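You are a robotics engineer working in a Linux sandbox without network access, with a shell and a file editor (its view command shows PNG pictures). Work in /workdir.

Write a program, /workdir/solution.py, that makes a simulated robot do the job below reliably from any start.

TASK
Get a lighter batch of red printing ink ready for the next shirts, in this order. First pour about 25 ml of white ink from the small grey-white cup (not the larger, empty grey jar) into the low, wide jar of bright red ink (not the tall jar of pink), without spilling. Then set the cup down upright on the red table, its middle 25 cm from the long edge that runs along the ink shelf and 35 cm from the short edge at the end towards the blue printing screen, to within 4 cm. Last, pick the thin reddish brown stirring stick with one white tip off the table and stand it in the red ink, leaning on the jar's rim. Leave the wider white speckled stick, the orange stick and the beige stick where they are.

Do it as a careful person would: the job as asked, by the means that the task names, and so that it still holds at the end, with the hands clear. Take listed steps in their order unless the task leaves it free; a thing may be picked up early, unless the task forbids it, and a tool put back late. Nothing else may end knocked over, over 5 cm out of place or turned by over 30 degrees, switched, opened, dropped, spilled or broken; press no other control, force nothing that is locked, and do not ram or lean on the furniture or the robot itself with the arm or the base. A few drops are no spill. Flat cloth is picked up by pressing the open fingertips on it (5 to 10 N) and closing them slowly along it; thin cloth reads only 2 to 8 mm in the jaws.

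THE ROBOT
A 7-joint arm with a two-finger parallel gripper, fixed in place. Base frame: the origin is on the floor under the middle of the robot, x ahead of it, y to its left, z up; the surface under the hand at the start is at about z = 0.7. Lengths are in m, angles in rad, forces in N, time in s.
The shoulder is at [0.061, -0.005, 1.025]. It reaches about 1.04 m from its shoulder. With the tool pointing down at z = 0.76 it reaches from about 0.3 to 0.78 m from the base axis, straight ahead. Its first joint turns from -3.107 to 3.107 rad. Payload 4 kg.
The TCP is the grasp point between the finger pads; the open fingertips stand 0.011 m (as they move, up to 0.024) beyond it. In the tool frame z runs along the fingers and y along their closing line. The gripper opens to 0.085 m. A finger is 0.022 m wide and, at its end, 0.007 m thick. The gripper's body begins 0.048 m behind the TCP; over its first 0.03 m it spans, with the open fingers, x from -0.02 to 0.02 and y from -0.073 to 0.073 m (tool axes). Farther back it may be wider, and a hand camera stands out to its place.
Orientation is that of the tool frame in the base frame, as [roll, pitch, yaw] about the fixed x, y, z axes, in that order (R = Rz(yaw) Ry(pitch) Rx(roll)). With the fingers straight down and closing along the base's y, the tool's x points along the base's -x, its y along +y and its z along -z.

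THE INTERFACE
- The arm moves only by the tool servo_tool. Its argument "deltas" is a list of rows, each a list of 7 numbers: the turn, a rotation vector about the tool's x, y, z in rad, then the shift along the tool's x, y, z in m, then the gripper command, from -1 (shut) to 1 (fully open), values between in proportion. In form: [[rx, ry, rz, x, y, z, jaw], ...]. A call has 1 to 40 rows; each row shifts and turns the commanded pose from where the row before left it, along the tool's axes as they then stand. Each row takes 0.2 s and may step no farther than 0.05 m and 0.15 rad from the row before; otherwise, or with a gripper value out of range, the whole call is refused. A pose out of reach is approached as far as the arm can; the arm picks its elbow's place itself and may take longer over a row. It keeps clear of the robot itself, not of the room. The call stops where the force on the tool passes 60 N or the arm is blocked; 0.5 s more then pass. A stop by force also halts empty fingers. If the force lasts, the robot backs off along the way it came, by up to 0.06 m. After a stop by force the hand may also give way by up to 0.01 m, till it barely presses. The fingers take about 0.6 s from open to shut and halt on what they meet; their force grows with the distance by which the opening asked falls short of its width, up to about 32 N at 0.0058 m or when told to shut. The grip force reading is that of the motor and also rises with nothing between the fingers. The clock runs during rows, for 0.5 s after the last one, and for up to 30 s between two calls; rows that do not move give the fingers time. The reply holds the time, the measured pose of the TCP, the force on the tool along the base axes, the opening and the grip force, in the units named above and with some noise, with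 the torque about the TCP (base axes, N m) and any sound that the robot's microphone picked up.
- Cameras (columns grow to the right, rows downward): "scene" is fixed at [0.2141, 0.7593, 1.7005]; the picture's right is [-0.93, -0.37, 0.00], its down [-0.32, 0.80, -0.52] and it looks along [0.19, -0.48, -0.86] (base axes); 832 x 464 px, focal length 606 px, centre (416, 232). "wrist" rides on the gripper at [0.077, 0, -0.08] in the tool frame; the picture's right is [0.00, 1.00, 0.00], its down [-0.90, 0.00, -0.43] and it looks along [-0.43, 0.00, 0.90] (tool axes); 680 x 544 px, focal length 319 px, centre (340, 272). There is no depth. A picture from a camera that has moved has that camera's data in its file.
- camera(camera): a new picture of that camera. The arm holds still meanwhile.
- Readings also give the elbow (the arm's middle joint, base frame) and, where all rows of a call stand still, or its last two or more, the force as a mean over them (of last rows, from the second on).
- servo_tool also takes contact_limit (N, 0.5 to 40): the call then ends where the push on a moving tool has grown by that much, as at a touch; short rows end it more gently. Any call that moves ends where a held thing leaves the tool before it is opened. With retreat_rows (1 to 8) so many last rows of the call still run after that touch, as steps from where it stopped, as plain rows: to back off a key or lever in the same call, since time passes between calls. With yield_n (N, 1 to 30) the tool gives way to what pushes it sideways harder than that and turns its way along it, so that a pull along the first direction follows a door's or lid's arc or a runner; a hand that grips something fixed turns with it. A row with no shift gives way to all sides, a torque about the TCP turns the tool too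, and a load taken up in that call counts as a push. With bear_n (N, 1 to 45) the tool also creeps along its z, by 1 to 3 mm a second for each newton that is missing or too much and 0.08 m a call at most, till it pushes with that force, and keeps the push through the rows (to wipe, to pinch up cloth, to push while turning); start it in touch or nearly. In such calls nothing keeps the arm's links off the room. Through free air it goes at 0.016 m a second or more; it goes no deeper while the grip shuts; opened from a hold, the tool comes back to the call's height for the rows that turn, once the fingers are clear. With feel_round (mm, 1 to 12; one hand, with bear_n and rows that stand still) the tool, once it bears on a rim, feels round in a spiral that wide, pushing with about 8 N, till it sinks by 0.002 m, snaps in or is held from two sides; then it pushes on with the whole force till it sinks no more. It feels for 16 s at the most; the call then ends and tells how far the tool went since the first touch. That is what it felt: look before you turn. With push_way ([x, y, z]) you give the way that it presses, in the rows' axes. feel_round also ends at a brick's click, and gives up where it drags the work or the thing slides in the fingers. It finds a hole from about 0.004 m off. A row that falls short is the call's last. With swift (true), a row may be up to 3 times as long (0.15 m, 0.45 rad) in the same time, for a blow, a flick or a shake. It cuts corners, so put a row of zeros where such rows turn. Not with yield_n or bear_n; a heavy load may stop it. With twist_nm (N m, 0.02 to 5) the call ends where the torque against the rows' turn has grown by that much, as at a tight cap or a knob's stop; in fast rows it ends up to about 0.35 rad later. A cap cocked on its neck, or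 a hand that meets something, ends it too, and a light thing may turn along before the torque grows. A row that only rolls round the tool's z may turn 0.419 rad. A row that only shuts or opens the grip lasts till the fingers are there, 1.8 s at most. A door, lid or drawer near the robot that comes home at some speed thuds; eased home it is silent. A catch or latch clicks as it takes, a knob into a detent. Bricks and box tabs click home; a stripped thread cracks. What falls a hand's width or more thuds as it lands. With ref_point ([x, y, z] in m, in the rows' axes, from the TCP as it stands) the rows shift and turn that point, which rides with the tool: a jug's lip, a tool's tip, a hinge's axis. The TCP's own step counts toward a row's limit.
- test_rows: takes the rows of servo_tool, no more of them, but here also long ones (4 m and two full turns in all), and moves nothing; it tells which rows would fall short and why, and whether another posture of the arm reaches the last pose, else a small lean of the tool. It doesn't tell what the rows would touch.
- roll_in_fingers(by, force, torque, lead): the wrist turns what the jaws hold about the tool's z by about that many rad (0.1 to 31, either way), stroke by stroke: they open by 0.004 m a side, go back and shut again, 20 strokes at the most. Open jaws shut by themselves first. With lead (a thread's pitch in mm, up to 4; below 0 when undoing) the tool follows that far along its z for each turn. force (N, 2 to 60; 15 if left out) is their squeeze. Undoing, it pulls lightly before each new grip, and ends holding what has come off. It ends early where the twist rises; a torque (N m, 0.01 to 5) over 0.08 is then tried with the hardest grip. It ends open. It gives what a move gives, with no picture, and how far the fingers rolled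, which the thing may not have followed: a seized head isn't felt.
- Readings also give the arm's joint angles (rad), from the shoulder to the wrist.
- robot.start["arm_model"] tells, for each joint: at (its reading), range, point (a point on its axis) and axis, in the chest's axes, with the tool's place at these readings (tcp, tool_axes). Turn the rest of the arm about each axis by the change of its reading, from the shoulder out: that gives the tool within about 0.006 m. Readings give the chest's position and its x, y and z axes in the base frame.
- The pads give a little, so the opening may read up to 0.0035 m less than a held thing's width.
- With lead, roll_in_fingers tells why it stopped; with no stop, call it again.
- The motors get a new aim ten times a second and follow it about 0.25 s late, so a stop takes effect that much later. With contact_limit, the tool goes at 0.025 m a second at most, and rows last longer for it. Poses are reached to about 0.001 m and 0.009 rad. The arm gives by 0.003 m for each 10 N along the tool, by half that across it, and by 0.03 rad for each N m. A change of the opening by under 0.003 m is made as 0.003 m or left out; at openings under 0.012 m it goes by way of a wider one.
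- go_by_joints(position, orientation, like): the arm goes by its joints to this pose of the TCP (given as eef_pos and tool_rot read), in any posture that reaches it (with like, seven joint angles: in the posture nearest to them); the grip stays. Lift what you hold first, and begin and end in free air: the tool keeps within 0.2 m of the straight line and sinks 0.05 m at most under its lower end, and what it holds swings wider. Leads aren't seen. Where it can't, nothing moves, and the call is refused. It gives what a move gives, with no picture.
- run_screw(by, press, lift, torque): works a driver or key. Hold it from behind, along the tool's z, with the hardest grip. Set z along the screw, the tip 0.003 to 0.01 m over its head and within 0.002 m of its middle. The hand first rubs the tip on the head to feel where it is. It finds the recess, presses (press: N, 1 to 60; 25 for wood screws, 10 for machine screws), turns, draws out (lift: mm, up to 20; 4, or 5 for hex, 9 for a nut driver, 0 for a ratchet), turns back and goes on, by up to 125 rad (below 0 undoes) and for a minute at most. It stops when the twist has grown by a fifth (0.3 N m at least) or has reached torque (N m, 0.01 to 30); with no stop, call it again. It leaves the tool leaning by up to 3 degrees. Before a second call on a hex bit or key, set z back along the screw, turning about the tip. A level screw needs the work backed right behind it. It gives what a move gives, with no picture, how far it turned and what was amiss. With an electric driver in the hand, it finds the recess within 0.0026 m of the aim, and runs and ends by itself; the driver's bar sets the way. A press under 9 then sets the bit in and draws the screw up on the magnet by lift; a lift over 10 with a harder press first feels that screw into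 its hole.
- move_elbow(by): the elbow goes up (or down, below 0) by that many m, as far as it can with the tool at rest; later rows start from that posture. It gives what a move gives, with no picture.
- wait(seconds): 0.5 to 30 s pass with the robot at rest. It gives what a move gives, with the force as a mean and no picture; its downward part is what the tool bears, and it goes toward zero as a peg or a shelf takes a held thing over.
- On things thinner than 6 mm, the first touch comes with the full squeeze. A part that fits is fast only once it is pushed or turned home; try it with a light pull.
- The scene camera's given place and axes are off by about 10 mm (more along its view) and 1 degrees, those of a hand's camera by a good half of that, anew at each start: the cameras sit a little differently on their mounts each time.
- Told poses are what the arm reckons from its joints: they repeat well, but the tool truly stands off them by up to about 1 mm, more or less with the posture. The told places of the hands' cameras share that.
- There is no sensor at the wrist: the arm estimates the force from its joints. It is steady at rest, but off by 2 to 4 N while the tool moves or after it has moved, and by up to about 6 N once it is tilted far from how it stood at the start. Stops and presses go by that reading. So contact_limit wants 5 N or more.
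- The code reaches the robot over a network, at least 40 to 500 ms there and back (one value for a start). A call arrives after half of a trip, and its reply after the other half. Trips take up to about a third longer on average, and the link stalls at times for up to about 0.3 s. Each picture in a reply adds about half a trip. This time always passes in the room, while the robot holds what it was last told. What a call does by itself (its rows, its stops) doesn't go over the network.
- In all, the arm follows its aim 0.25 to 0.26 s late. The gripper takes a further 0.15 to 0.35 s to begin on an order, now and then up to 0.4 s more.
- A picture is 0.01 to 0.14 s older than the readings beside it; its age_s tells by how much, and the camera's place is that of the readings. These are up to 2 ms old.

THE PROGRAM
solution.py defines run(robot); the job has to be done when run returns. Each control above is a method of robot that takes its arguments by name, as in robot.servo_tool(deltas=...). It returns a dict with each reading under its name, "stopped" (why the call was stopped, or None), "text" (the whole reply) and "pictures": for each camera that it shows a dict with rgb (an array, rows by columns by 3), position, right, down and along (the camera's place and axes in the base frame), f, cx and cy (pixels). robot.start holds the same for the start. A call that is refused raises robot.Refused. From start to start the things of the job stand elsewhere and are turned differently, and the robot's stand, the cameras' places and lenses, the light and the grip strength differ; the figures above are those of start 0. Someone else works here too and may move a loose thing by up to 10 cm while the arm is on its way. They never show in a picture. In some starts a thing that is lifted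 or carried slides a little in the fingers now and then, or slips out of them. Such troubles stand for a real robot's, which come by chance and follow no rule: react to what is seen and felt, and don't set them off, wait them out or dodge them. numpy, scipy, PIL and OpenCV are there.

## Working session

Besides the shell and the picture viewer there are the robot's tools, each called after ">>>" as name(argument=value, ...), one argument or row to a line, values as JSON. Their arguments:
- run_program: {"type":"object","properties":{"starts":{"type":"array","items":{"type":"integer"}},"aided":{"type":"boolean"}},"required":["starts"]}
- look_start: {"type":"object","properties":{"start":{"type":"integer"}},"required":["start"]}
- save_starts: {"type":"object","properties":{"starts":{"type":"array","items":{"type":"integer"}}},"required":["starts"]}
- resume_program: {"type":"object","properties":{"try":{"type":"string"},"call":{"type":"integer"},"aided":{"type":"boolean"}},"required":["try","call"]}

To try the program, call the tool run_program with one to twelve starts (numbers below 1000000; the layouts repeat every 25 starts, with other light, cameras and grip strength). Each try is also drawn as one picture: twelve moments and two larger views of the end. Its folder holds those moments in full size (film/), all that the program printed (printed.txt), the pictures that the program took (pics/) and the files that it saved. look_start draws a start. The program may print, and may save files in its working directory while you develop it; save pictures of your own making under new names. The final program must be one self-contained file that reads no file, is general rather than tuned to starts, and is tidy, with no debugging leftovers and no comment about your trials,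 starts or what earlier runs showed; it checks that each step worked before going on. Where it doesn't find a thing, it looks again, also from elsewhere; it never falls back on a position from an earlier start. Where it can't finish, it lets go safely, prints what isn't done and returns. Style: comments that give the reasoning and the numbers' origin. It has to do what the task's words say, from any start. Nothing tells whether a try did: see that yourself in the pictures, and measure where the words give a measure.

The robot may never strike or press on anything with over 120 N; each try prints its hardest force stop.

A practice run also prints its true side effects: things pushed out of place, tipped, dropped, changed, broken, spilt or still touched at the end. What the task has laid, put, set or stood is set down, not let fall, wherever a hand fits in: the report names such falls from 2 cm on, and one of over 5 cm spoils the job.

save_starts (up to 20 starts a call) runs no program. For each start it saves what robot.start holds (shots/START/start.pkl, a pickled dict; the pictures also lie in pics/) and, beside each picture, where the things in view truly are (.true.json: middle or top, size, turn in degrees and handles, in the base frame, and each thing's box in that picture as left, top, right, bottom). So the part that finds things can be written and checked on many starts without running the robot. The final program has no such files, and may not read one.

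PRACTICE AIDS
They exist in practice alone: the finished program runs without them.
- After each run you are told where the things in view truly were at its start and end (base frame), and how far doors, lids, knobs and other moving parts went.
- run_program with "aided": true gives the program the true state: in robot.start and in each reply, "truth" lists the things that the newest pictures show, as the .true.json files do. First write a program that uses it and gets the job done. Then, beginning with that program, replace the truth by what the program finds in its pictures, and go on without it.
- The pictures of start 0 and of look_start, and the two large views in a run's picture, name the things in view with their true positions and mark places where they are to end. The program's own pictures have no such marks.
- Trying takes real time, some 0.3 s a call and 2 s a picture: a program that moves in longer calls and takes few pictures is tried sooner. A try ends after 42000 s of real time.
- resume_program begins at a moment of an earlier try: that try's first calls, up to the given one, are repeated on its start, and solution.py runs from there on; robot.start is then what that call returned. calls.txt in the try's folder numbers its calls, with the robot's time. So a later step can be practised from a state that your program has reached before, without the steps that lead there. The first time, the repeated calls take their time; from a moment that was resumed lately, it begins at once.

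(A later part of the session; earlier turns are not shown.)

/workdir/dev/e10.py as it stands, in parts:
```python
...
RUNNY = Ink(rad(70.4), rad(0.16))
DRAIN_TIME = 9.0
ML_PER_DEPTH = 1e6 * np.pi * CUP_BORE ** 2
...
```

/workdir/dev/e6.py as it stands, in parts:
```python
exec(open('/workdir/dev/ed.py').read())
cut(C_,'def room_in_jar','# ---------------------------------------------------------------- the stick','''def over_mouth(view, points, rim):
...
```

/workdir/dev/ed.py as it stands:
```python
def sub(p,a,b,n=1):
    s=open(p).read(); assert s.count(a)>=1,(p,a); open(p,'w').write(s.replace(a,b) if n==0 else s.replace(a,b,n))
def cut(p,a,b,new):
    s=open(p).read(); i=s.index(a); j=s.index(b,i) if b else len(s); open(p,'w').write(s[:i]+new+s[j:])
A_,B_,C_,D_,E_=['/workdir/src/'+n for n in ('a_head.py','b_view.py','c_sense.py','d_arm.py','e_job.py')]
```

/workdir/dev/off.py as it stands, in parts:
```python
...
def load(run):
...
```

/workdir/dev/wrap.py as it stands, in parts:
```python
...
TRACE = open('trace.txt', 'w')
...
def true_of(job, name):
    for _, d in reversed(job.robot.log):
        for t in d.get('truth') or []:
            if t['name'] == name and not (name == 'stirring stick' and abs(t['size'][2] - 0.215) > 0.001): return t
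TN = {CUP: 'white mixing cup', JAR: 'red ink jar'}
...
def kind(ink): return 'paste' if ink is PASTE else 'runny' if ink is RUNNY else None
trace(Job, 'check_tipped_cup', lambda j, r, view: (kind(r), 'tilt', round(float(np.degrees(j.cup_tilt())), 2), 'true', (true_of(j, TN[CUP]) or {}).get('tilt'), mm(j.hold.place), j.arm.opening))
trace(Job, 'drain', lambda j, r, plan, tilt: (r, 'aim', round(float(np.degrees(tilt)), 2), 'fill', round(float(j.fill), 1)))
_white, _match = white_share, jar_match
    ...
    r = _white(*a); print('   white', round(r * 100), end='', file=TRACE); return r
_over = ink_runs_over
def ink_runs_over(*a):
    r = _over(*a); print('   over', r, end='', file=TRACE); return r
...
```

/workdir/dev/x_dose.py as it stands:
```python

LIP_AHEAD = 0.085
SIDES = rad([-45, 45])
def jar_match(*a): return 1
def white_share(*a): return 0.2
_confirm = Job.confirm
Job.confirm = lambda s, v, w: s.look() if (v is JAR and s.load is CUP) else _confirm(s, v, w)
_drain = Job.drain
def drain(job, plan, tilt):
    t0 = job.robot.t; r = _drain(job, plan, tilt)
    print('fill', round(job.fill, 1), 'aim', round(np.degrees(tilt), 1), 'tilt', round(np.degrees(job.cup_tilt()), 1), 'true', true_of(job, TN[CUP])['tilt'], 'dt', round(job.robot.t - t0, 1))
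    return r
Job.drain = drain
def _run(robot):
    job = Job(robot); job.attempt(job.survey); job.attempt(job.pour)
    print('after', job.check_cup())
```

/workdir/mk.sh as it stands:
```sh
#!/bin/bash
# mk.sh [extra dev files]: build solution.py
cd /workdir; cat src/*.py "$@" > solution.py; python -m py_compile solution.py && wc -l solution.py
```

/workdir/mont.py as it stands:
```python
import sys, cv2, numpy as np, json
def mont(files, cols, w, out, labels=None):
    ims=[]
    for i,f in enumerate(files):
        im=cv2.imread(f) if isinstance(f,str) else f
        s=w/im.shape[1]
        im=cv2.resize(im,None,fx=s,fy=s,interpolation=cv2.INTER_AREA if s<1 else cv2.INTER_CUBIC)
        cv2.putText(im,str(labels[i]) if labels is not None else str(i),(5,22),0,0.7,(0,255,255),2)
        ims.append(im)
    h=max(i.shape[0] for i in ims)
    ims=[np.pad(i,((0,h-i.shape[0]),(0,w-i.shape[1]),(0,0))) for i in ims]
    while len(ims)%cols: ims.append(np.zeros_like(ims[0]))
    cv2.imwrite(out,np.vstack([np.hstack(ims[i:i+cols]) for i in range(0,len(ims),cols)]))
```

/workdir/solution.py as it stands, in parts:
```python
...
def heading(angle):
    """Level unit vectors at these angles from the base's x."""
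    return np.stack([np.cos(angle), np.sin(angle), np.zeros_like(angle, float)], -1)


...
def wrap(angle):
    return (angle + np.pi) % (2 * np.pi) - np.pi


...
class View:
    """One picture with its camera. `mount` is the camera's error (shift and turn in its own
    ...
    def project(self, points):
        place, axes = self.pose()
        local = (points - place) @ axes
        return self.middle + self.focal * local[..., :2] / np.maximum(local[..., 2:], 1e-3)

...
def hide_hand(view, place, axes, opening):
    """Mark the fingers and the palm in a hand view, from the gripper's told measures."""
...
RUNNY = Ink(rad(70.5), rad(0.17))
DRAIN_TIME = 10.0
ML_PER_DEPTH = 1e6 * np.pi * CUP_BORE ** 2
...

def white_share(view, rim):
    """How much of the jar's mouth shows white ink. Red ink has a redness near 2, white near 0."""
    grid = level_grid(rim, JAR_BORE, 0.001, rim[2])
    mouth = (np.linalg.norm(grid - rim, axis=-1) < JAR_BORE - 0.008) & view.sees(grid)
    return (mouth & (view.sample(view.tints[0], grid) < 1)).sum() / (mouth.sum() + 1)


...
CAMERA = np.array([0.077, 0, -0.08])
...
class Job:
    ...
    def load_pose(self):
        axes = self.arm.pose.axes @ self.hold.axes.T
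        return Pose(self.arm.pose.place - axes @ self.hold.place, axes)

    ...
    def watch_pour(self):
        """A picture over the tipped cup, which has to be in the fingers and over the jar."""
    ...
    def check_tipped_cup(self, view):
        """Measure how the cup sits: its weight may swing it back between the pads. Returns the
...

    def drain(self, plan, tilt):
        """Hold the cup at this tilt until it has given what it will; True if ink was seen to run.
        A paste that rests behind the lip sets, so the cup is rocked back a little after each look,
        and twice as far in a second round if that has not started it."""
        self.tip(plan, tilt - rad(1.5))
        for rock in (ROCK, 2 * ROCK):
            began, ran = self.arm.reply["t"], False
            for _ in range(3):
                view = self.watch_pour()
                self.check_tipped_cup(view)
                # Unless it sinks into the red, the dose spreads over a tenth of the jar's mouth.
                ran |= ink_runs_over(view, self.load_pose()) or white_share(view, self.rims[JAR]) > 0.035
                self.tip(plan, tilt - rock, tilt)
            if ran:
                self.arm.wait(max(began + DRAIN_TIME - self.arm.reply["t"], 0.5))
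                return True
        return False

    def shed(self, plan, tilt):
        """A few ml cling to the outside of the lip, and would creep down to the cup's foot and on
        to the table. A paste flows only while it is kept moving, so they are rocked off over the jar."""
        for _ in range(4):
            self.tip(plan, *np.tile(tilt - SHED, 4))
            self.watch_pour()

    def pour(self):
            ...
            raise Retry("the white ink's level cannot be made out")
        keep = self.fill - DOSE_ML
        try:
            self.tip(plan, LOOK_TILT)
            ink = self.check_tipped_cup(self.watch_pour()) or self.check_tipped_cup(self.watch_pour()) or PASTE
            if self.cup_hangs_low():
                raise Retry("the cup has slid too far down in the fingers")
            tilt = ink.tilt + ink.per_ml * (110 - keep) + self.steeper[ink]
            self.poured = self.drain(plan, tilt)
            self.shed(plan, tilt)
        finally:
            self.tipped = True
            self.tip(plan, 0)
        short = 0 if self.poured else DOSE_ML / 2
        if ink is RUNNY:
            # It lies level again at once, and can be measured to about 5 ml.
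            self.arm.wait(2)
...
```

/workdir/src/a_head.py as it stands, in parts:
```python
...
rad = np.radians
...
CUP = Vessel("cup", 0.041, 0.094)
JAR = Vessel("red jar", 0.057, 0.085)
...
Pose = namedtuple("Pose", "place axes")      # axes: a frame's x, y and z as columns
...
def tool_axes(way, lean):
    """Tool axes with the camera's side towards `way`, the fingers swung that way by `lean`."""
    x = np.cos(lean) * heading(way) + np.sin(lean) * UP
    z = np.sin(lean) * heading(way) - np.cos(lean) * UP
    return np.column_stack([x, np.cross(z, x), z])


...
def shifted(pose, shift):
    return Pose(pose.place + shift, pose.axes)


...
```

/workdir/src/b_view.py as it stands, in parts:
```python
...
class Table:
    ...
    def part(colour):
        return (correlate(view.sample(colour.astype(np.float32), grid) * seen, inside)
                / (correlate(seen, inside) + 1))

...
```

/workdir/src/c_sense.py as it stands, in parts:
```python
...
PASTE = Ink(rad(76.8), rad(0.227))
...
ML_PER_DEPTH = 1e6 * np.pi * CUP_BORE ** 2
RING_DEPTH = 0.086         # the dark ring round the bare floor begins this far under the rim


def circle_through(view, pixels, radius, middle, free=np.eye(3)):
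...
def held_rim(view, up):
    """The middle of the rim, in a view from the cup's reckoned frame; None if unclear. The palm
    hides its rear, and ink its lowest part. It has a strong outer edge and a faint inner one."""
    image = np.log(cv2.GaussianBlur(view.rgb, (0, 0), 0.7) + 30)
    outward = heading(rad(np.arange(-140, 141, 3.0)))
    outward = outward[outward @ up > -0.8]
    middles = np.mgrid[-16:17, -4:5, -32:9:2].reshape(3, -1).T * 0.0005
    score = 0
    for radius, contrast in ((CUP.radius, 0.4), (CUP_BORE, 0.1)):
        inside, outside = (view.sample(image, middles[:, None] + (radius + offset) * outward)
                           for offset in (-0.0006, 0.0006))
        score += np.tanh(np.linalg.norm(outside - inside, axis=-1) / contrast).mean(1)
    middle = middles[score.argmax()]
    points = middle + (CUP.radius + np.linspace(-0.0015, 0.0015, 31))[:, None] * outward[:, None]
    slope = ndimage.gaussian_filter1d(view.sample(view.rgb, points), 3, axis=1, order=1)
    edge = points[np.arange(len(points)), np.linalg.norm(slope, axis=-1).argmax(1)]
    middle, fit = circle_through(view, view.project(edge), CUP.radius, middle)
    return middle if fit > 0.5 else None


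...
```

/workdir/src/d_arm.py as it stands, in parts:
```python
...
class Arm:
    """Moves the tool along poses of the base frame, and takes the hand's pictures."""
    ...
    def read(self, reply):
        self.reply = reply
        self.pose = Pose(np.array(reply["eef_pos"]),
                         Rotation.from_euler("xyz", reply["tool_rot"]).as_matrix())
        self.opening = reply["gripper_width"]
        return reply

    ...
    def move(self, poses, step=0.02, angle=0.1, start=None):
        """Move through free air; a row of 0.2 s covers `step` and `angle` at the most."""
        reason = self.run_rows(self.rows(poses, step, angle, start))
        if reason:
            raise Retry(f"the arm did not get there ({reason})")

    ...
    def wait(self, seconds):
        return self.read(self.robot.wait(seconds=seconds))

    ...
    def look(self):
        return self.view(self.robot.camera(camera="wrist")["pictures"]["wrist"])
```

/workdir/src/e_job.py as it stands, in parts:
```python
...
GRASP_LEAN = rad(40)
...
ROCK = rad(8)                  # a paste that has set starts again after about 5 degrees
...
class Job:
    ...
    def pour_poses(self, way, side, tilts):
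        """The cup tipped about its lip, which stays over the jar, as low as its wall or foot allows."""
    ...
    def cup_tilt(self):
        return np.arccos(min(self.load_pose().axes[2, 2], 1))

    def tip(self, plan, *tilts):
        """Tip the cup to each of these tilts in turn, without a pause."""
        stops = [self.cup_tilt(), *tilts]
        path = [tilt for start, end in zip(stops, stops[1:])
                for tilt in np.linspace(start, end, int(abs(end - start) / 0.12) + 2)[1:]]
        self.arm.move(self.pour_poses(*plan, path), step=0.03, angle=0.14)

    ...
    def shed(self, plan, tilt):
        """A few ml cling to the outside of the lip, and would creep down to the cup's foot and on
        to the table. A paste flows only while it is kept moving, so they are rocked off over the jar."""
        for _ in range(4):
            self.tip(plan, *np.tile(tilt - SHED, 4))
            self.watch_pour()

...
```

```bash
cd /workdir && cat > dev/x_dump.py <<'EOF'

def mini(robot):
    job = Job.__new__(Job); arm = job.arm = Arm.__new__(Arm); job.robot = arm.robot = robot
    arm.jaw = -1; arm.mount = np.zeros(6); arm.read(robot.start); arm.shoulder = np.array([0.061, 0, 1.025]); arm.hand_length = 0.3
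    job.rims = {JAR: np.array([0.354, 0.513, 0.785])}; job.load = CUP; job.views = []
    job.hold = Pose(np.array([0.4, 0.7, -21.3]) / 1e3, tool_axes(0, GRASP_LEAN))
    return job, rad([-4.6, -20])
def jar_match(*a): return 1
def _run(robot):
    job, plan = mini(robot); arm = job.arm
    tilt = job.cup_tilt(); print('tilt', np.degrees(tilt))
    if tilt > 1:
        for _ in range(4): arm.look(); arm.wait(1.15)
        job.shed(plan, rad(74.1)); job.tip(plan, 0)
    job.rims[JAR] = np.array([0.36, 0.33, 0.785]); plan = rad([10, -45])
    arm.move([job.pour_poses(*plan, [0])[0]])
    job.tip(plan, rad(90))
    try: job.tip(plan, rad(105))
    except Retry as e: print(e)
    top = job.cup_tilt()
    for _ in range(12): job.tip(plan, top - ROCK, top)
    arm.look(); print('top', np.degrees(top), (true_of(job, TN[CUP]) or {}).get('tilt'))
    job.tip(plan, 0)
EOF
./mk.sh dev/wrap.py dev/x_dump.py
```

```text
1560 solution.py
```

>>> resume_program(
  try="038_start16",
  call=52,
  aided=true,
)

```text
start 16: the program ran to its end; ended at 164 s after 34 calls; force stops 0; side effects: spilled 108 ml or g; white cup is still touched; something was spilt; picture: runs/041_start16/film.png
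truly, at the start (base frame, m): white mixing cup middle [0.263, 0.296, 0.747], turned -152.0 degrees; red ink jar middle [0.354, 0.513, 0.743], turned 63.0 degrees; folding table top [0.403, 0.332, 0.7], turned -45.0 degrees; stirring stick middle [0.476, 0.108, 0.702], turned -45.0 degrees; red jar top [0.354, 0.513, 0.704], turned 63.0 degrees
truly, at the end (base frame, m): white mixing cup middle [0.344, 0.35, 0.847], turned -124.0 degrees; red ink jar middle [0.354, 0.513, 0.743], turned 63.0 degrees; folding table top [0.403, 0.332, 0.7], turned -45.0 degrees; stirring stick middle [0.476, 0.108, 0.702], turned -45.0 degrees; red jar top [0.354, 0.513, 0.704], turned 63.0 degrees; paper sheet middle [0.115, 0.429, 0.7], its own corners [[0.026, 0.349, 0.7], [0.176, 0.325, 0.7], [0.205, 0.509, 0.7], [0.055, 0.533, 0.7]], 100% lying open; sponge middle [0.097, 0.429, 0.718]; pink jar middle [0.47, 0.619, 0.778], turned -45.0 degrees; green jar middle [0.566, 0.561, 0.78], turned -45.0 degrees; stirring stick middle [0.566, 0.577, 0.811], turned 179.0 degrees; blue jar middle [0.667, 0.518, 0.778], turned -45.0 degrees; empty grey jar middle [0.267, 0.713, 0.766], turned -45.0 degrees; stirring stick middle [0.704, 0.413, 0.757], turned -86.0 degrees; oil pouch middle [0.739, 0.197, 0.802], turned -45.0 degrees; open mixing tub middle [0.011, 0.612, 0.748], turned -45.0 degrees; yellow mixing cup middle [0.747, 0.416, 0.729], turned -45.0 degrees
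tilt 73.83198627844145
top 104.82268398950127 96
end at 164.3 calls 35 low elbow 0.9351
```

>>> resume_program(
  try="038_start16",
  call=43,
  aided=true,
)

```text
start 16: the program ran to its end; ended at 128 s after 17 calls; force stops 0; side effects: spilled 121 ml or g; white cup is still touched; something was spilt; picture: runs/042_start16/film.png
truly, at the start (base frame, m): white mixing cup middle [0.263, 0.296, 0.747], turned -152.0 degrees; red ink jar middle [0.354, 0.513, 0.743], turned 63.0 degrees; folding table top [0.403, 0.332, 0.7], turned -45.0 degrees; stirring stick middle [0.476, 0.108, 0.702], turned -45.0 degrees; red jar top [0.354, 0.513, 0.704], turned 63.0 degrees
truly, at the end (base frame, m): white mixing cup middle [0.337, 0.349, 0.844], turned -125.0 degrees; red ink jar middle [0.354, 0.513, 0.743], turned 63.0 degrees; folding table top [0.403, 0.332, 0.7], turned -45.0 degrees; stirring stick middle [0.476, 0.108, 0.702], turned -45.0 degrees; red jar top [0.354, 0.513, 0.704], turned 63.0 degrees; paper sheet middle [0.115, 0.429, 0.7], its own corners [[0.026, 0.349, 0.7], [0.176, 0.325, 0.7], [0.205, 0.509, 0.7], [0.055, 0.533, 0.7]], 100% lying open; sponge middle [0.097, 0.429, 0.718]; pink jar middle [0.47, 0.619, 0.778], turned -45.0 degrees; green jar middle [0.566, 0.561, 0.78], turned -45.0 degrees; stirring stick middle [0.566, 0.577, 0.811], turned 179.0 degrees; blue jar middle [0.667, 0.518, 0.778], turned -45.0 degrees; empty grey jar middle [0.267, 0.713, 0.766], turned -45.0 degrees; stirring stick middle [0.704, 0.413, 0.757], turned -86.0 degrees; open mixing tub middle [0.011, 0.612, 0.748], turned -45.0 degrees; oil pouch middle [0.739, 0.197, 0.802], turned -45.0 degrees; yellow mixing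 cup middle [0.747, 0.416, 0.729], turned -45.0 degrees
tilt 0.27185832913457036
top 105.15615558363596 105
end at 127.8 calls 18 low elbow 0.9261
```

```bash
cd /workdir && python3 - <<'EOF'
import pickle,numpy as np,glob,cv2
from scipy.spatial.transform import Rotation as R
from mont import mont
for run in ('041_start16','040_start16'):
    log=pickle.load(open(f'runs/{run}/log.pkl','rb')); print(run)
    ims=[];lab=[]
    for tag,d in log:
        t=[t for t in d.get('truth') or [] if t['name']=='white mixing cup']
        ax=R.from_euler('xyz',d['tool_rot']).as_matrix()
        up=np.sin(np.radians(40))*ax[:,0]-np.cos(np.radians(40))*ax[:,2]
        if d['t']>95: print(d['t'],tag[-30:],d.get('call',[''])[0],round(np.degrees(np.arccos(min(up[2],1))),1),t and t[0]['tilt'],d['gripper_width'],d['gripper_force'])
        if 'wrist' in (d.get('pictures') or {}): ims.append(np.ascontiguousarray(np.array(d['pictures']['wrist']['rgb'],np.uint8)[...,::-1])); lab.append(d['t'])
    if run[:3]=='041': mont(ims[:10],5,350,'v/m.png',lab)
EOF
```

```text
041_start16
108.8 start  73.8 74 0.0788 36.0Traceback (most recent call last):
  File "<stdin>", line 9, in <module>
KeyError: 'tool_rot'
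```

```bash
cd /workdir && python3 - <<'EOF'
import pickle,numpy as np,glob,cv2
from scipy.spatial.transform import Rotation as R
from mont import mont
for run in ('041_start16','040_start16'):
    log=pickle.load(open(f'runs/{run}/log.pkl','rb')); print(run)
    ims=[];lab=[];tt=0
    for tag,d in log:
        t=[t for t in d.get('truth') or [] if t['name']=='white mixing cup']
        tt=d.get('t',tt)
        if 'tool_rot' in d:
            ax=R.from_euler('xyz',d['tool_rot']).as_matrix()
            up=np.sin(np.radians(40))*ax[:,0]-np.cos(np.radians(40))*ax[:,2]
            if tt>95: print(tt,tag[-22:],d.get('call',[''])[0],round(np.degrees(np.arccos(min(up[2],1))),1),t and t[0]['tilt'],d['gripper_width'],d['gripper_force'])
        elif tt>95: print('     cam',t and t[0]['tilt'])
        if 'wrist' in (d.get('pictures') or {}): ims.append(np.ascontiguousarray(np.array(d['pictures']['wrist']['rgb'],np.uint8)[...,::-1])); lab.append(tt)
    if run[:3]=='041': mont(ims[:10],5,350,'v/m.png',lab)
EOF
```

```text
041_start16
108.8 start  73.8 74 0.0788 36.0
     cam 74
110.7 in/_run_code/_run/wait wait 73.8 74 0.0788 36.1
     cam 74
112.6 in/_run_code/_run/wait wait 73.8 74 0.0788 35.8
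     cam 74
114.5 in/_run_code/_run/wait wait 73.8 74 0.0788 35.0
     cam 74
116.4 in/_run_code/_run/wait wait 73.8 74 0.0788 35.6
120.6 _run/shed/tip/move servo_tool 62.3 63 0.0788 35.2
     cam 62
124.7 _run/shed/tip/move servo_tool 62.2 60 0.0775 31.5
     cam 60
128.8 _run/shed/tip/move servo_tool 61.9 60 0.0775 31.6
     cam 60
132.9 _run/shed/tip/move servo_tool 62.3 56 0.0775 31.0
     cam 56
135.7 run_code/_run/tip/move servo_tool 0.3 8 0.0772 31.0
138.2 in/_run_code/_run/move servo_tool 0.2 8 0.0772 31.1
141.7 run_code/_run/tip/move servo_tool 90.0 84 0.0772 30.8
143.0 run_code/_run/tip/move servo_tool 104.8 99 0.0772 32.0
144.5 run_code/_run/tip/move servo_tool 104.9 99 0.0772 30.6
145.9 run_code/_run/tip/move servo_tool 104.9 99 0.0772 30.9
147.4 run_code/_run/tip/move servo_tool 105.1 99 0.0772 30.9
148.8 run_code/_run/tip/move servo_tool 104.5 99 0.0772 30.5
150.2 run_code/_run/tip/move servo_tool 104.8 96 0.0772 31.0
151.6 run_code/_run/tip/move servo_tool 104.6 96 0.0772 30.8
153.1 run_code/_run/tip/move servo_tool 105.3 96 0.0772 30.8
154.5 run_code/_run/tip/move servo_tool 104.5 95 0.0772 30.3
155.9 run_code/_run/tip/move servo_tool 104.9 96 0.0772 30.7
157.3 run_code/_run/tip/move servo_tool 104.7 96 0.0772 30.3
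158.8 run_code/_run/tip/move servo_tool 105.2 96 0.0772 31.0
160.2 run_code/_run/tip/move servo_tool 104.7 96 0.0772 30.9
     cam 96
164.3 run_code/_run/tip/move servo_tool 0.1 17 0.0772 31.4
040_start16
97.6 /reach_jar/travel/move servo_tool 0.7 0 0.0788 35.9
     cam 0
     cam 0
101.4 attempt/pour/tip/move servo_tool 54.5 55 0.0788 35.6
     cam 55
103.0 drain/drain/tip/move servo_tool 72.4 73 0.0788 35.5
     cam 73
104.5 drain/drain/tip/move servo_tool 73.5 74 0.0788 35.0
     cam 74
106.3 drain/drain/tip/move servo_tool 73.8 74 0.0788 35.8
     cam 74
108.0 drain/drain/tip/move servo_tool 73.8 74 0.0788 35.5
113.6 pour/drain/drain/wait wait 73.6 74 0.0788 35.2
117.8 pour/shed/tip/move servo_tool 62.1 62 0.0788 35.4
     cam 62
121.9 pour/shed/tip/move servo_tool 61.2 60 0.0775 31.8
     cam 60
126.0 pour/shed/tip/move servo_tool 61.8 56 0.0775 31.5
     cam 56
130.2 pour/shed/tip/move servo_tool 61.8 56 0.0775 31.5
     cam 56
133.0 attempt/pour/tip/move servo_tool 0.4 8 0.0775 31.5
     cam 8
```

View /workdir/v/m.png

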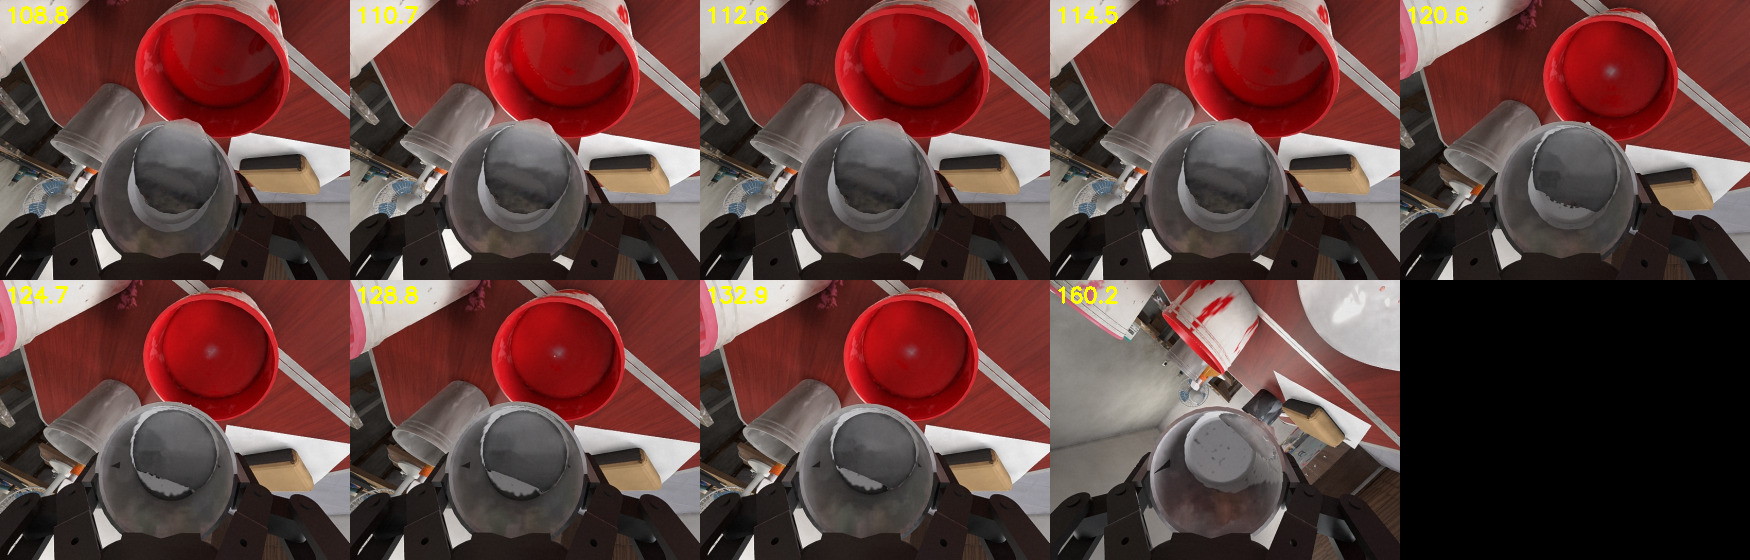

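```bash
cd /workdir && cat > t123.py <<'EOF'
import glob,json,numpy as np,cv2
from mont import mont
Y,X=np.mgrid[:544,:680]; M=(np.hypot(X-318,Y-378)<160)&(Y<480)
def diff(a,b):
    f=lambda im: np.log(cv2.GaussianBlur(cv2.imread(im).astype(np.float32).mean(-1),(0,0),1.5)+20)
    d=f(a)-f(b); d-=np.median(d[M]); return d
ims=[];lab=[]
fs=sorted(glob.glob('runs/041_start16/pics/*_wrist.png')); print([f[-13:-10] for f in fs])
pairs=[]
for d in sorted(glob.glob('runs/03[89]_start*'))+['runs/041_start16']:
    fs=sorted(glob.glob(d+'/pics/*_wrist.png')); js=[json.load(open(f[:-4]+'.json')) for f in fs]
    for i in range(len(fs)-1):
        if np.linalg.norm(np.subtract(js[i]['position'],js[i+1]['position']))<0.0005 and (i<len(fs)-5 or '041' in d): pairs.append((fs[i],fs[i+1]))
for a,b in pairs:
    d=diff(a,b); print(a[5:],np.round(np.percentile(abs(d[M]),[50,99,99.9,100]),3))
    ims.append(cv2.cvtColor(np.clip(128+d*1500,0,255).astype(np.uint8),cv2.COLOR_GRAY2BGR)); lab.append(a[5:16])
mont(ims,6,280,'v/m.png',lab)
EOF
python3 t123.py
```

```text
['069', '072', '074', '076', '080', '082', '085', '087', '108']
038_start13/pics/055_wrist.png [0.006 0.029 0.047 0.091]
038_start14/pics/057_wrist.png [0.005 0.024 0.037 0.057]
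038_start14/pics/076_wrist.png [0.014 0.845 0.892 0.929]
038_start15/pics/059_wrist.png [0.007 0.045 0.093 0.097]
038_start16/pics/056_wrist.png [0.005 0.031 0.068 0.126]
039_start17/pics/055_wrist.png [0.004 0.019 0.057 0.11 ]
039_start17/pics/073_wrist.png [0.01  0.765 1.25  1.349]
039_start17/pics/075_wrist.png [0.007 0.578 0.688 0.737]
039_start18/pics/059_wrist.png [0.004 0.022 0.039 0.087]
039_start19/pics/056_wrist.png [0.003 0.034 0.079 0.122]
039_start20/pics/103_wrist.png [0.005 0.03  0.072 0.167]
039_start20/pics/110_wrist.png [0.015 0.604 0.816 1.207]
039_start21/pics/057_wrist.png [0.005 0.026 0.048 0.079]
039_start22/pics/056_wrist.png [0.003 0.05  0.126 0.195]
039_start23/pics/056_wrist.png [0.003 0.021 0.059 0.07 ]
039_start23/pics/072_wrist.png [0.01  0.877 1.174 1.303]
039_start24/pics/056_wrist.png [0.004 0.024 0.038 0.086]
041_start16/pics/069_wrist.png [0.007 0.046 0.094 0.131]
041_start16/pics/072_wrist.png [0.005 0.031 0.057 0.108]
041_start16/pics/074_wrist.png [0.005 0.03  0.055 0.085]
```

View /workdir/v/m.png

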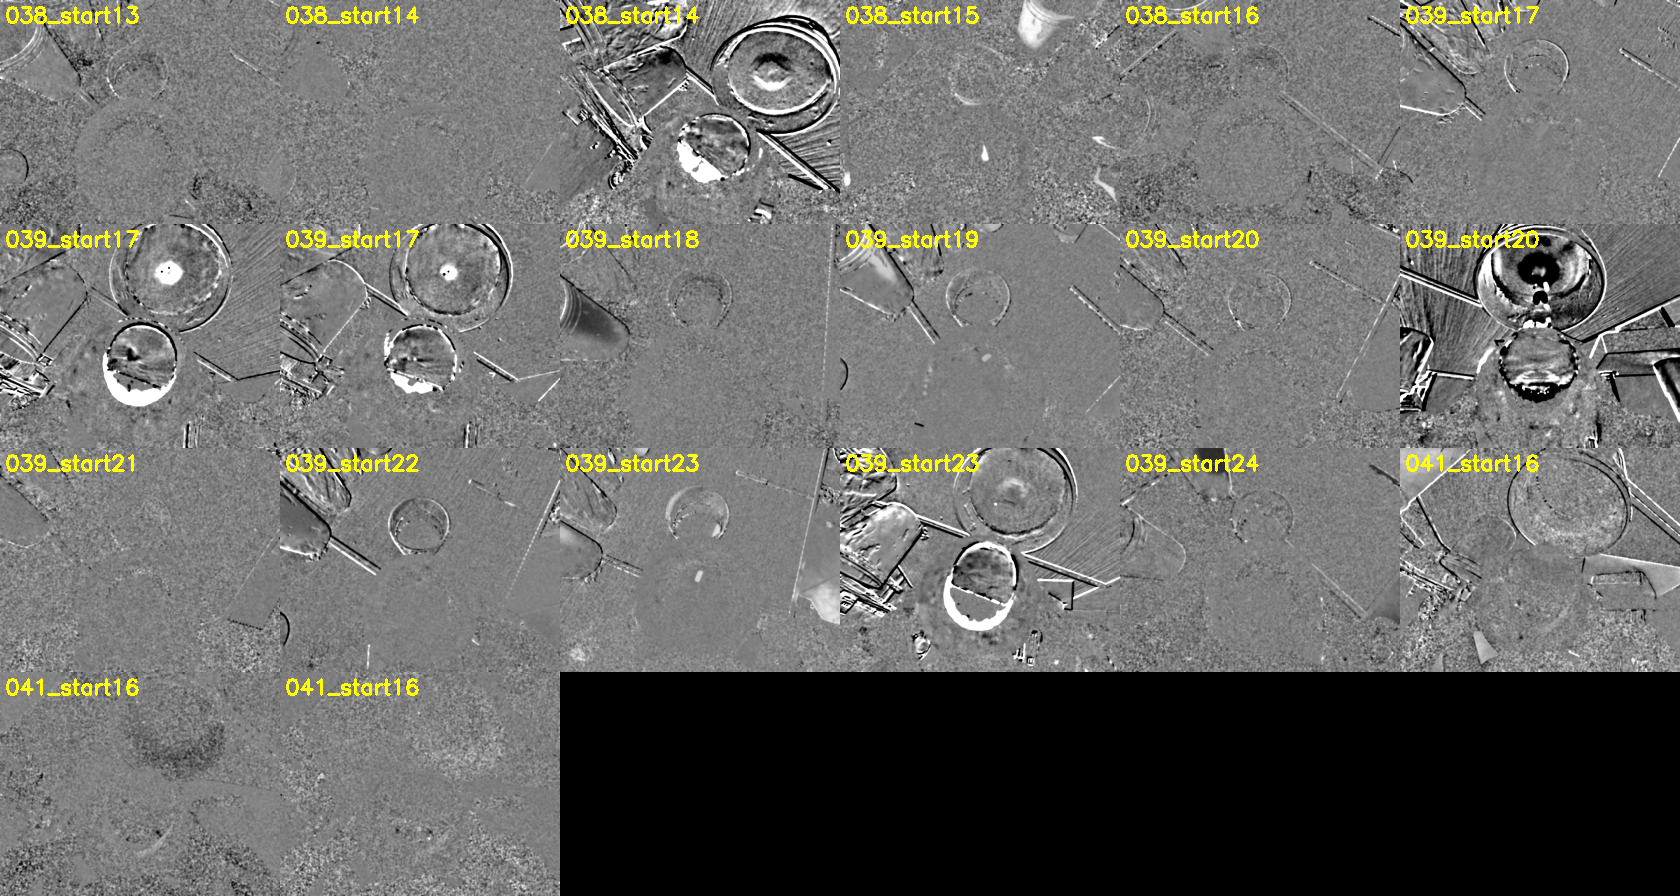

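```bash
cd /workdir && python3 - <<'EOF'
exec(open('dev/ed.py').read())
cut(E_,"    def drain(self, plan, tilt):","    def shed(",'''    def drain(self, plan, tilt, ink):
        """Hold the cup at this tilt until ink has run for DRAIN_TIME; True if any was seen to run.
        A paste that rests behind the lip sets, so at first the cup is rocked back a little after
        each look. If it sets all the same, the clock stops until a wider rock has started it."""
        self.tip(plan, tilt - rad(1.5))
        view, moving, ran, flowed = self.watch_pour(), True, False, 0
        for rock in [ROCK] * 3 + [0] * 13:
            since, was_moving, before = self.arm.reply["t"], moving, view
            self.check_tipped_cup(view)
            self.tip(plan, tilt - (rock if moving else 2 * ROCK), tilt)
            view = self.watch_pour()
            moving = ink is RUNNY or ink_has_moved(before, view, self.load_pose())
            # Unless it sinks into the red, the dose spreads over a tenth of the jar's mouth.
            ran |= ink_runs_over(view, self.load_pose()) or white_share(view, self.rims[JAR]) > 0.035
            if ran and moving and was_moving:
                flowed += self.arm.reply["t"] - since
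            if flowed > DRAIN_TIME:
                break
        return flowed > DRAIN_TIME / 2

''')
sub(E_,"self.poured = self.drain(plan, tilt)","self.poured = self.drain(plan, tilt, ink)")
sub(E_,"True if any was seen to run.","False if it hardly would.")
sub(C_,"DRAIN_TIME = 10.0","DRAIN_TIME = 9.0")
sub(C_,"def white_share(view, rim):",'''def ink_change(before, after, cup):
    """The share of the held cup's mouth that has changed between two pictures. Grain and shifting
    light alter the brightness there by under 15 %; a moving edge of ink alters it by 50 %."""
    mouth = np.zeros(after.open.shape, np.uint8)
    rim = cup.place + CUP.radius * heading(rad(np.arange(0, 360, 10.0))) @ cup.axes.T
    cv2.fillConvexPoly(mouth, after.project(rim).astype(np.int32), 1)
    old, new = (np.log(cv2.GaussianBlur(view.rgb.mean(-1), (0, 0), 1.5) + 20)[mouth * after.open > 0]
                for view in (before, after))
    return np.mean(abs(new - old - np.median(new - old)) > 0.15)


def white_share(view, rim):''')
sub(E_,"ink_has_moved(before, view, self.load_pose())","ink_change(before, view, self.load_pose()) > 0.003")
sub('dev/wrap.py',"lambda j, r, plan, tilt: (r, 'aim'","lambda j, r, plan, tilt, ink: (r, 'aim'")
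sub('dev/wrap.py',"_over = ink_runs_over","""_chg = ink_change; CH = []
def ink_change(*a):
    r = _chg(*a); CH.append(round(float(r) * 1e3, 1)); print('   change', CH[-1], end='', file=TRACE); return r
_over = ink_runs_over""")
sub('dev/x_dose.py',"def drain(job, plan, tilt):\n    t0 = job.robot.t; r = _drain(job, plan, tilt)","def drain(job, plan, tilt, ink):\n    t0 = job.robot.t; r = _drain(job, plan, tilt, ink)")
sub('dev/x_dose.py',"round(job.robot.t - t0, 1))","round(job.robot.t - t0, 1), kind(ink), CH)")
EOF
./mk.sh; cat > t124.py <<'EOF'
import glob,json,sys
exec(open('solution.py').read())
def view(f):
    j=json.load(open(f[:-4]+'.json')); j['rgb']=cv2.imread(f)[...,::-1]; v=View(j,np.zeros(6))
    ax=v.told_axes@np.linalg.inv(Rotation.from_matrix(np.column_stack([[0,1,0],[-.9026,0,-.4305],[-.4305,0,.9026]])).as_matrix())
    tool=Pose(v.told_place-ax@CAMERA,ax); hide_hand(v,*tool,0.0788)
    cax=ax@tool_axes(0,GRASP_LEAN).T
    return v,Pose(tool.place+0.021*cax[:,2],cax)
import pickle
for d in sorted(glob.glob('runs/03[89]_start*'))+['runs/040_start16','runs/040_start14','runs/040_start22','runs/041_start16']:
    fs=sorted(glob.glob(d+'/pics/*_wrist.png')); js=[json.load(open(f[:-4]+'.json')) for f in fs]
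    m=pickle.load(open(f'v/cal{d[-2:]}.pkl','rb'))[0]
    p=[view(f) for f,j in zip(fs,js) if j['position'][2]<0.96 and j['down'][2]>0.1 and j['along'][2]>-0.9][:4]
    for v,c in p: v.mount=m
    print(d,[round(1e3*float(ink_change(a[0],*b)),1) for a,b in zip(p,p[1:])])
EOF
python3 t124.py
```

```text
1464 solution.py
runs/038_start13 [327.0, 138.5, 96.0]
runs/038_start14 [344.6, 118.6, 82.7]
runs/038_start15 [495.6, 133.7, 91.0]
runs/038_start16 [351.4, 86.2, 1.0]
runs/039_start17 [419.1, 142.4, 85.9]
runs/039_start18 [302.6, 20.5, 10.1]
runs/039_start19 [332.6, 120.6, 80.0]
runs/039_start20 [297.4, 187.2, 90.2]
runs/039_start21 [344.1, 190.4, 99.1]
runs/039_start22 [428.5, 171.7, 90.4]
runs/039_start23 [353.1, 162.7, 93.1]
runs/039_start24 [460.8, 268.9, 109.6]
runs/040_start16 [332.3, 76.1, 37.6]
runs/040_start14 [304.3, 140.7, 87.4]
runs/040_start22 [239.7, 23.8, 10.5]
runs/041_start16 [0.0, 0.0, 0.0]
```

```bash
cd /workdir && python3 - <<'EOF'
s=open('dev/x_dump.py').read()
s=s[:s.index('def _run')]+'''def white_share(*a): return 0
def _run(robot):
    job, plan = mini(robot); arm = job.arm
    arm.mount[:] = MOUNT
    shift = np.array([0.03, -0.16, 0]); job.rims[JAR] = job.rims[JAR] + shift
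    a = job.look(); arm.move([shifted(arm.pose, shift)], step=0.006); print('moved', ink_change(a, job.look(), job.load_pose()))
    t = arm.reply['t']; print(job.drain(plan, rad(74.1), PASTE), CH, arm.reply['t'] - t, true_of(job, TN[CUP])['tilt'])
    job.shed(plan, rad(74.1)); job.tip(plan, 0)
'''
import pickle
s+='MOUNT = %r\n'%pickle.load(open('v/cal16.pkl','rb'))[0].tolist()
open('dev/x_wake.py','w').write(s)
EOF
./mk.sh dev/wrap.py dev/x_wake.py
```

```text
1570 solution.py
```

>>> resume_program(
  try="038_start16",
  call=52,
  aided=true,
)

```text
start 16: the program ran to its end; ended at 116 s after 5 calls; force stops 0; side effects: white cup tipped; white cup is still touched; picture: runs/043_start16/film.png
truly, at the start (base frame, m): white mixing cup middle [0.263, 0.296, 0.747], turned -152.0 degrees; red ink jar middle [0.354, 0.513, 0.743], turned 63.0 degrees; folding table top [0.403, 0.332, 0.7], turned -45.0 degrees; stirring stick middle [0.476, 0.108, 0.702], turned -45.0 degrees; red jar top [0.354, 0.513, 0.704], turned 63.0 degrees
truly, at the end (base frame, m): white mixing cup middle [0.34, 0.374, 0.849], turned -125.0 degrees; red ink jar middle [0.354, 0.513, 0.743], turned 63.0 degrees; folding table top [0.403, 0.332, 0.7], turned -45.0 degrees; stirring stick middle [0.476, 0.108, 0.702], turned -45.0 degrees; pink jar middle [0.47, 0.619, 0.778], turned -45.0 degrees; green jar middle [0.566, 0.561, 0.78], turned -45.0 degrees; stirring stick middle [0.566, 0.577, 0.811], turned 179.0 degrees; paper sheet middle [0.115, 0.429, 0.7], its own corners [[0.026, 0.349, 0.7], [0.176, 0.325, 0.7], [0.205, 0.509, 0.7], [0.055, 0.533, 0.7]], 100% lying open; sponge middle [0.097, 0.429, 0.718]; blue jar middle [0.667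, 0.518, 0.778], turned -45.0 degrees; stirring stick middle [0.704, 0.413, 0.757], turned -86.0 degrees; empty grey jar middle [0.267, 0.713, 0.766], turned -45.0 degrees; yellow mixing cup middle [0.747, 0.416, 0.729], turned -45.0 degrees; oil pouch middle [0.739, 0.197, 0.802], turned -45.0 degrees; open mixing tub middle [0.011, 0.612, 0.748], turned -45.0 degrees
  return _methods._mean(a, axis=axis, dtype=dtype,
  ret = ret.dtype.type(ret / rcount)
  ret = ret.dtype.type(ret / rcount)
moved nan
Traceback (most recent call last):
  File "solution.py", line 1545, in run
    try: _run(rec)
         ~~~~^^^^^
  File "solution.py", line 1568, in _run
    t = arm.reply['t']; print(job.drain(plan, rad(74.1), PASTE), CH, arm.reply['t'] - t, true_of(job, TN[CUP])['tilt'])
                              ~~~~~~~~~^^^^^^^^^^^^^^^^^^^^^^^^
  File "solution.py", line 1493, in wrapped
    t0 = time.process_time(); r = f(self, *a, **k)
                                  ~^^^^^^^^^^^^^^^
  File "solution.py", line 1247, in drain
    self.check_tipped_cup(view)
    ~~~~~~~~~~~~~~~~~~~~~^^^^^^
  File "solution.py", line 1493, in wrapped
    t0 = time.process_time(); r = f(self, *a, **k)
                                  ~^^^^^^^^^^^^^^^
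  File "solution.py", line 1231, in check_tipped_cup
    level = self.fill - DOSE_ML * self.tipped
            ^^^^^^^^^
AttributeError: 'Job' object has no attribute 'fill'
end at 116.2 calls 6 low elbow 1.201
```

```bash
cd /workdir && python3 - <<'EOF'
exec(open('dev/ed.py').read())
cut(C_,"    mouth = np.zeros(after.open.shape, np.uint8)","    return np.mean(abs(new - old",'''    rim = cup.place + CUP.radius * heading(RIM_IN_SIGHT) @ cup.axes.T
    mouth = cv2.fillConvexPoly(np.zeros_like(after.open), after.project(rim).astype(np.int32), 1) > 0
    old, new = (np.log(cv2.GaussianBlur(view.rgb.mean(-1), (0, 0), 1.5)[mouth] + 20)
                for view in (before, after))
''')
sub(C_,"outward = heading(rad(np.arange(-140, 141, 3.0)))","outward = heading(RIM_IN_SIGHT)")
sub(C_,"begins this far under the rim\n","begins this far under the rim\nRIM_IN_SIGHT = rad(np.arange(-140, 141, 3.0))      # the palm hides the rear of the held cup\n")
sub(C_,'''None if unclear. The palm
    hides its rear, and ink its lowest part. It has a strong outer edge and a faint inner one."""''','''None if unclear.
    Ink hides its lowest part. It has a strong outer edge and a faint inner one."""''')
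sub('dev/x_wake.py',"    arm.mount[:] = MOUNT","    arm.mount[:] = MOUNT; job.fill = 146.7; job.tipped = False")
EOF
./mk.sh && python3 t124.py && ./mk.sh dev/wrap.py dev/x_wake.py
```

```text
1464 solution.py
runs/038_start13 [255.1, 96.9, 64.2]
runs/038_start14 [268.2, 84.8, 55.6]
runs/038_start15 [393.2, 97.2, 66.2]
runs/038_start16 [286.9, 69.9, 0.9]
runs/039_start17 [297.7, 96.3, 57.5]
runs/039_start18 [189.3, 11.9, 7.0]
runs/039_start19 [227.0, 89.0, 53.2]
runs/039_start20 [197.8, 113.2, 54.3]
runs/039_start21 [277.0, 127.0, 63.8]
runs/039_start22 [302.6, 122.7, 65.2]
runs/039_start23 [304.4, 122.7, 70.7]
runs/039_start24 [409.6, 227.5, 92.1]
runs/040_start16 [279.1, 61.5, 31.4]
runs/040_start14 [245.0, 99.7, 54.2]
runs/040_start22 [222.0, 22.0, 11.3]
runs/041_start16 [0.0, 0.0, 0.0]
1570 solution.py
```

>>> resume_program(
  try="038_start16",
  call=52,
  aided=true,
)

```text
start 16: the program ran to its end; ended at 149 s after 30 calls; force stops 0; side effects: spilled 32 ml or g; white cup is still touched; something was spilt; picture: runs/044_start16/film.png
truly, at the start (base frame, m): white mixing cup middle [0.263, 0.296, 0.747], turned -152.0 degrees; red ink jar middle [0.354, 0.513, 0.743], turned 63.0 degrees; folding table top [0.403, 0.332, 0.7], turned -45.0 degrees; stirring stick middle [0.476, 0.108, 0.702], turned -45.0 degrees; red jar top [0.354, 0.513, 0.704], turned 63.0 degrees
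truly, at the end (base frame, m): white mixing cup middle [0.357, 0.365, 0.849], turned -140.0 degrees; red ink jar middle [0.354, 0.513, 0.743], turned 63.0 degrees; folding table top [0.403, 0.332, 0.7], turned -45.0 degrees; stirring stick middle [0.476, 0.108, 0.702], turned -45.0 degrees; pink jar middle [0.47, 0.619, 0.778], turned -45.0 degrees; paper sheet middle [0.115, 0.429, 0.7], its own corners [[0.026, 0.349, 0.7], [0.176, 0.325, 0.7], [0.205, 0.509, 0.7], [0.055, 0.533, 0.7]], 100% lying open; stirring stick middle [0.566, 0.577, 0.811], turned 179.0 degrees; green jar middle [0.566, 0.561, 0.78], turned -45.0 degrees; sponge middle [0.097, 0.429, 0.718]; blue jar middle [0.667, 0.518, 0.778], turned -45.0 degrees; stirring stick middle [0.704, 0.413, 0.757], turned -86.0 degrees; empty grey jar middle [0.267, 0.713, 0.766], turned -45.0 degrees; yellow mixing cup middle [0.747, 0.416, 0.729], turned -45.0 degrees; oil pouch middle [0.739, 0.197, 0.802], turned -45.0 degrees; open mixing tub middle [0.011, 0.612, 0.748], turned -45.0 degrees
moved 0.019489404305022526
True [19.5, 0.8, 111.8, 117.7, 116.4, 98.7, 26.4, 22.8, 8.7] 13.799999999999997 74
end at 148.5 calls 31 low elbow 1.1809
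```

```bash
cd /workdir && cat runs/044_start16/trace.txt | cut -c1-160 && ./mk.sh dev/wrap.py dev/x_dose.py
```

```text
   change 19.5[116.2] check_tipped_cup: ('paste', 'tilt', 72.67, 'true', 73, [-0.6, 0.6, -20.9], 0.0788)
   change 0.8   over True[117.8] check_tipped_cup: ('paste', 'tilt', 74.17, 'true', 74, [-0.5, 0.5, -20.7], 0.0788)
   change 111.8   over True[119.9] check_tipped_cup: ('paste', 'tilt', 72.85, 'true', 73, [-1.2, 0.5, -20.3], 0.0772)
   change 117.7   over True[121.7] check_tipped_cup: (None, 'tilt', 68.33, 'true', 74, [-1.5, 0.4, -20.7], 0.0772)
   change 116.4   over True[123.2] check_tipped_cup: ('runny', 'tilt', 79.87, 'true', 80, [-1.1, 0.5, -20.7], 0.0772)
   change 98.7   over True[124.8] check_tipped_cup: ('runny', 'tilt', 74.28, 'true', 74, [-1.2, 0.4, -20.5], 0.0772)
   change 26.4   over True[126.2] check_tipped_cup: ('runny', 'tilt', 74.28, 'true', 74, [-1.0, 0.4, -20.6], 0.0772)
   change 22.8   over True[127.6] check_tipped_cup: ('runny', 'tilt', 73.93, 'true', 74, [-1.2, 0.3, -20.5], 0.0772)
   change 8.7   over True[129.0] drain: (True, 'aim', 74.1, 'fill', 146.7)
1569 solution.py
```

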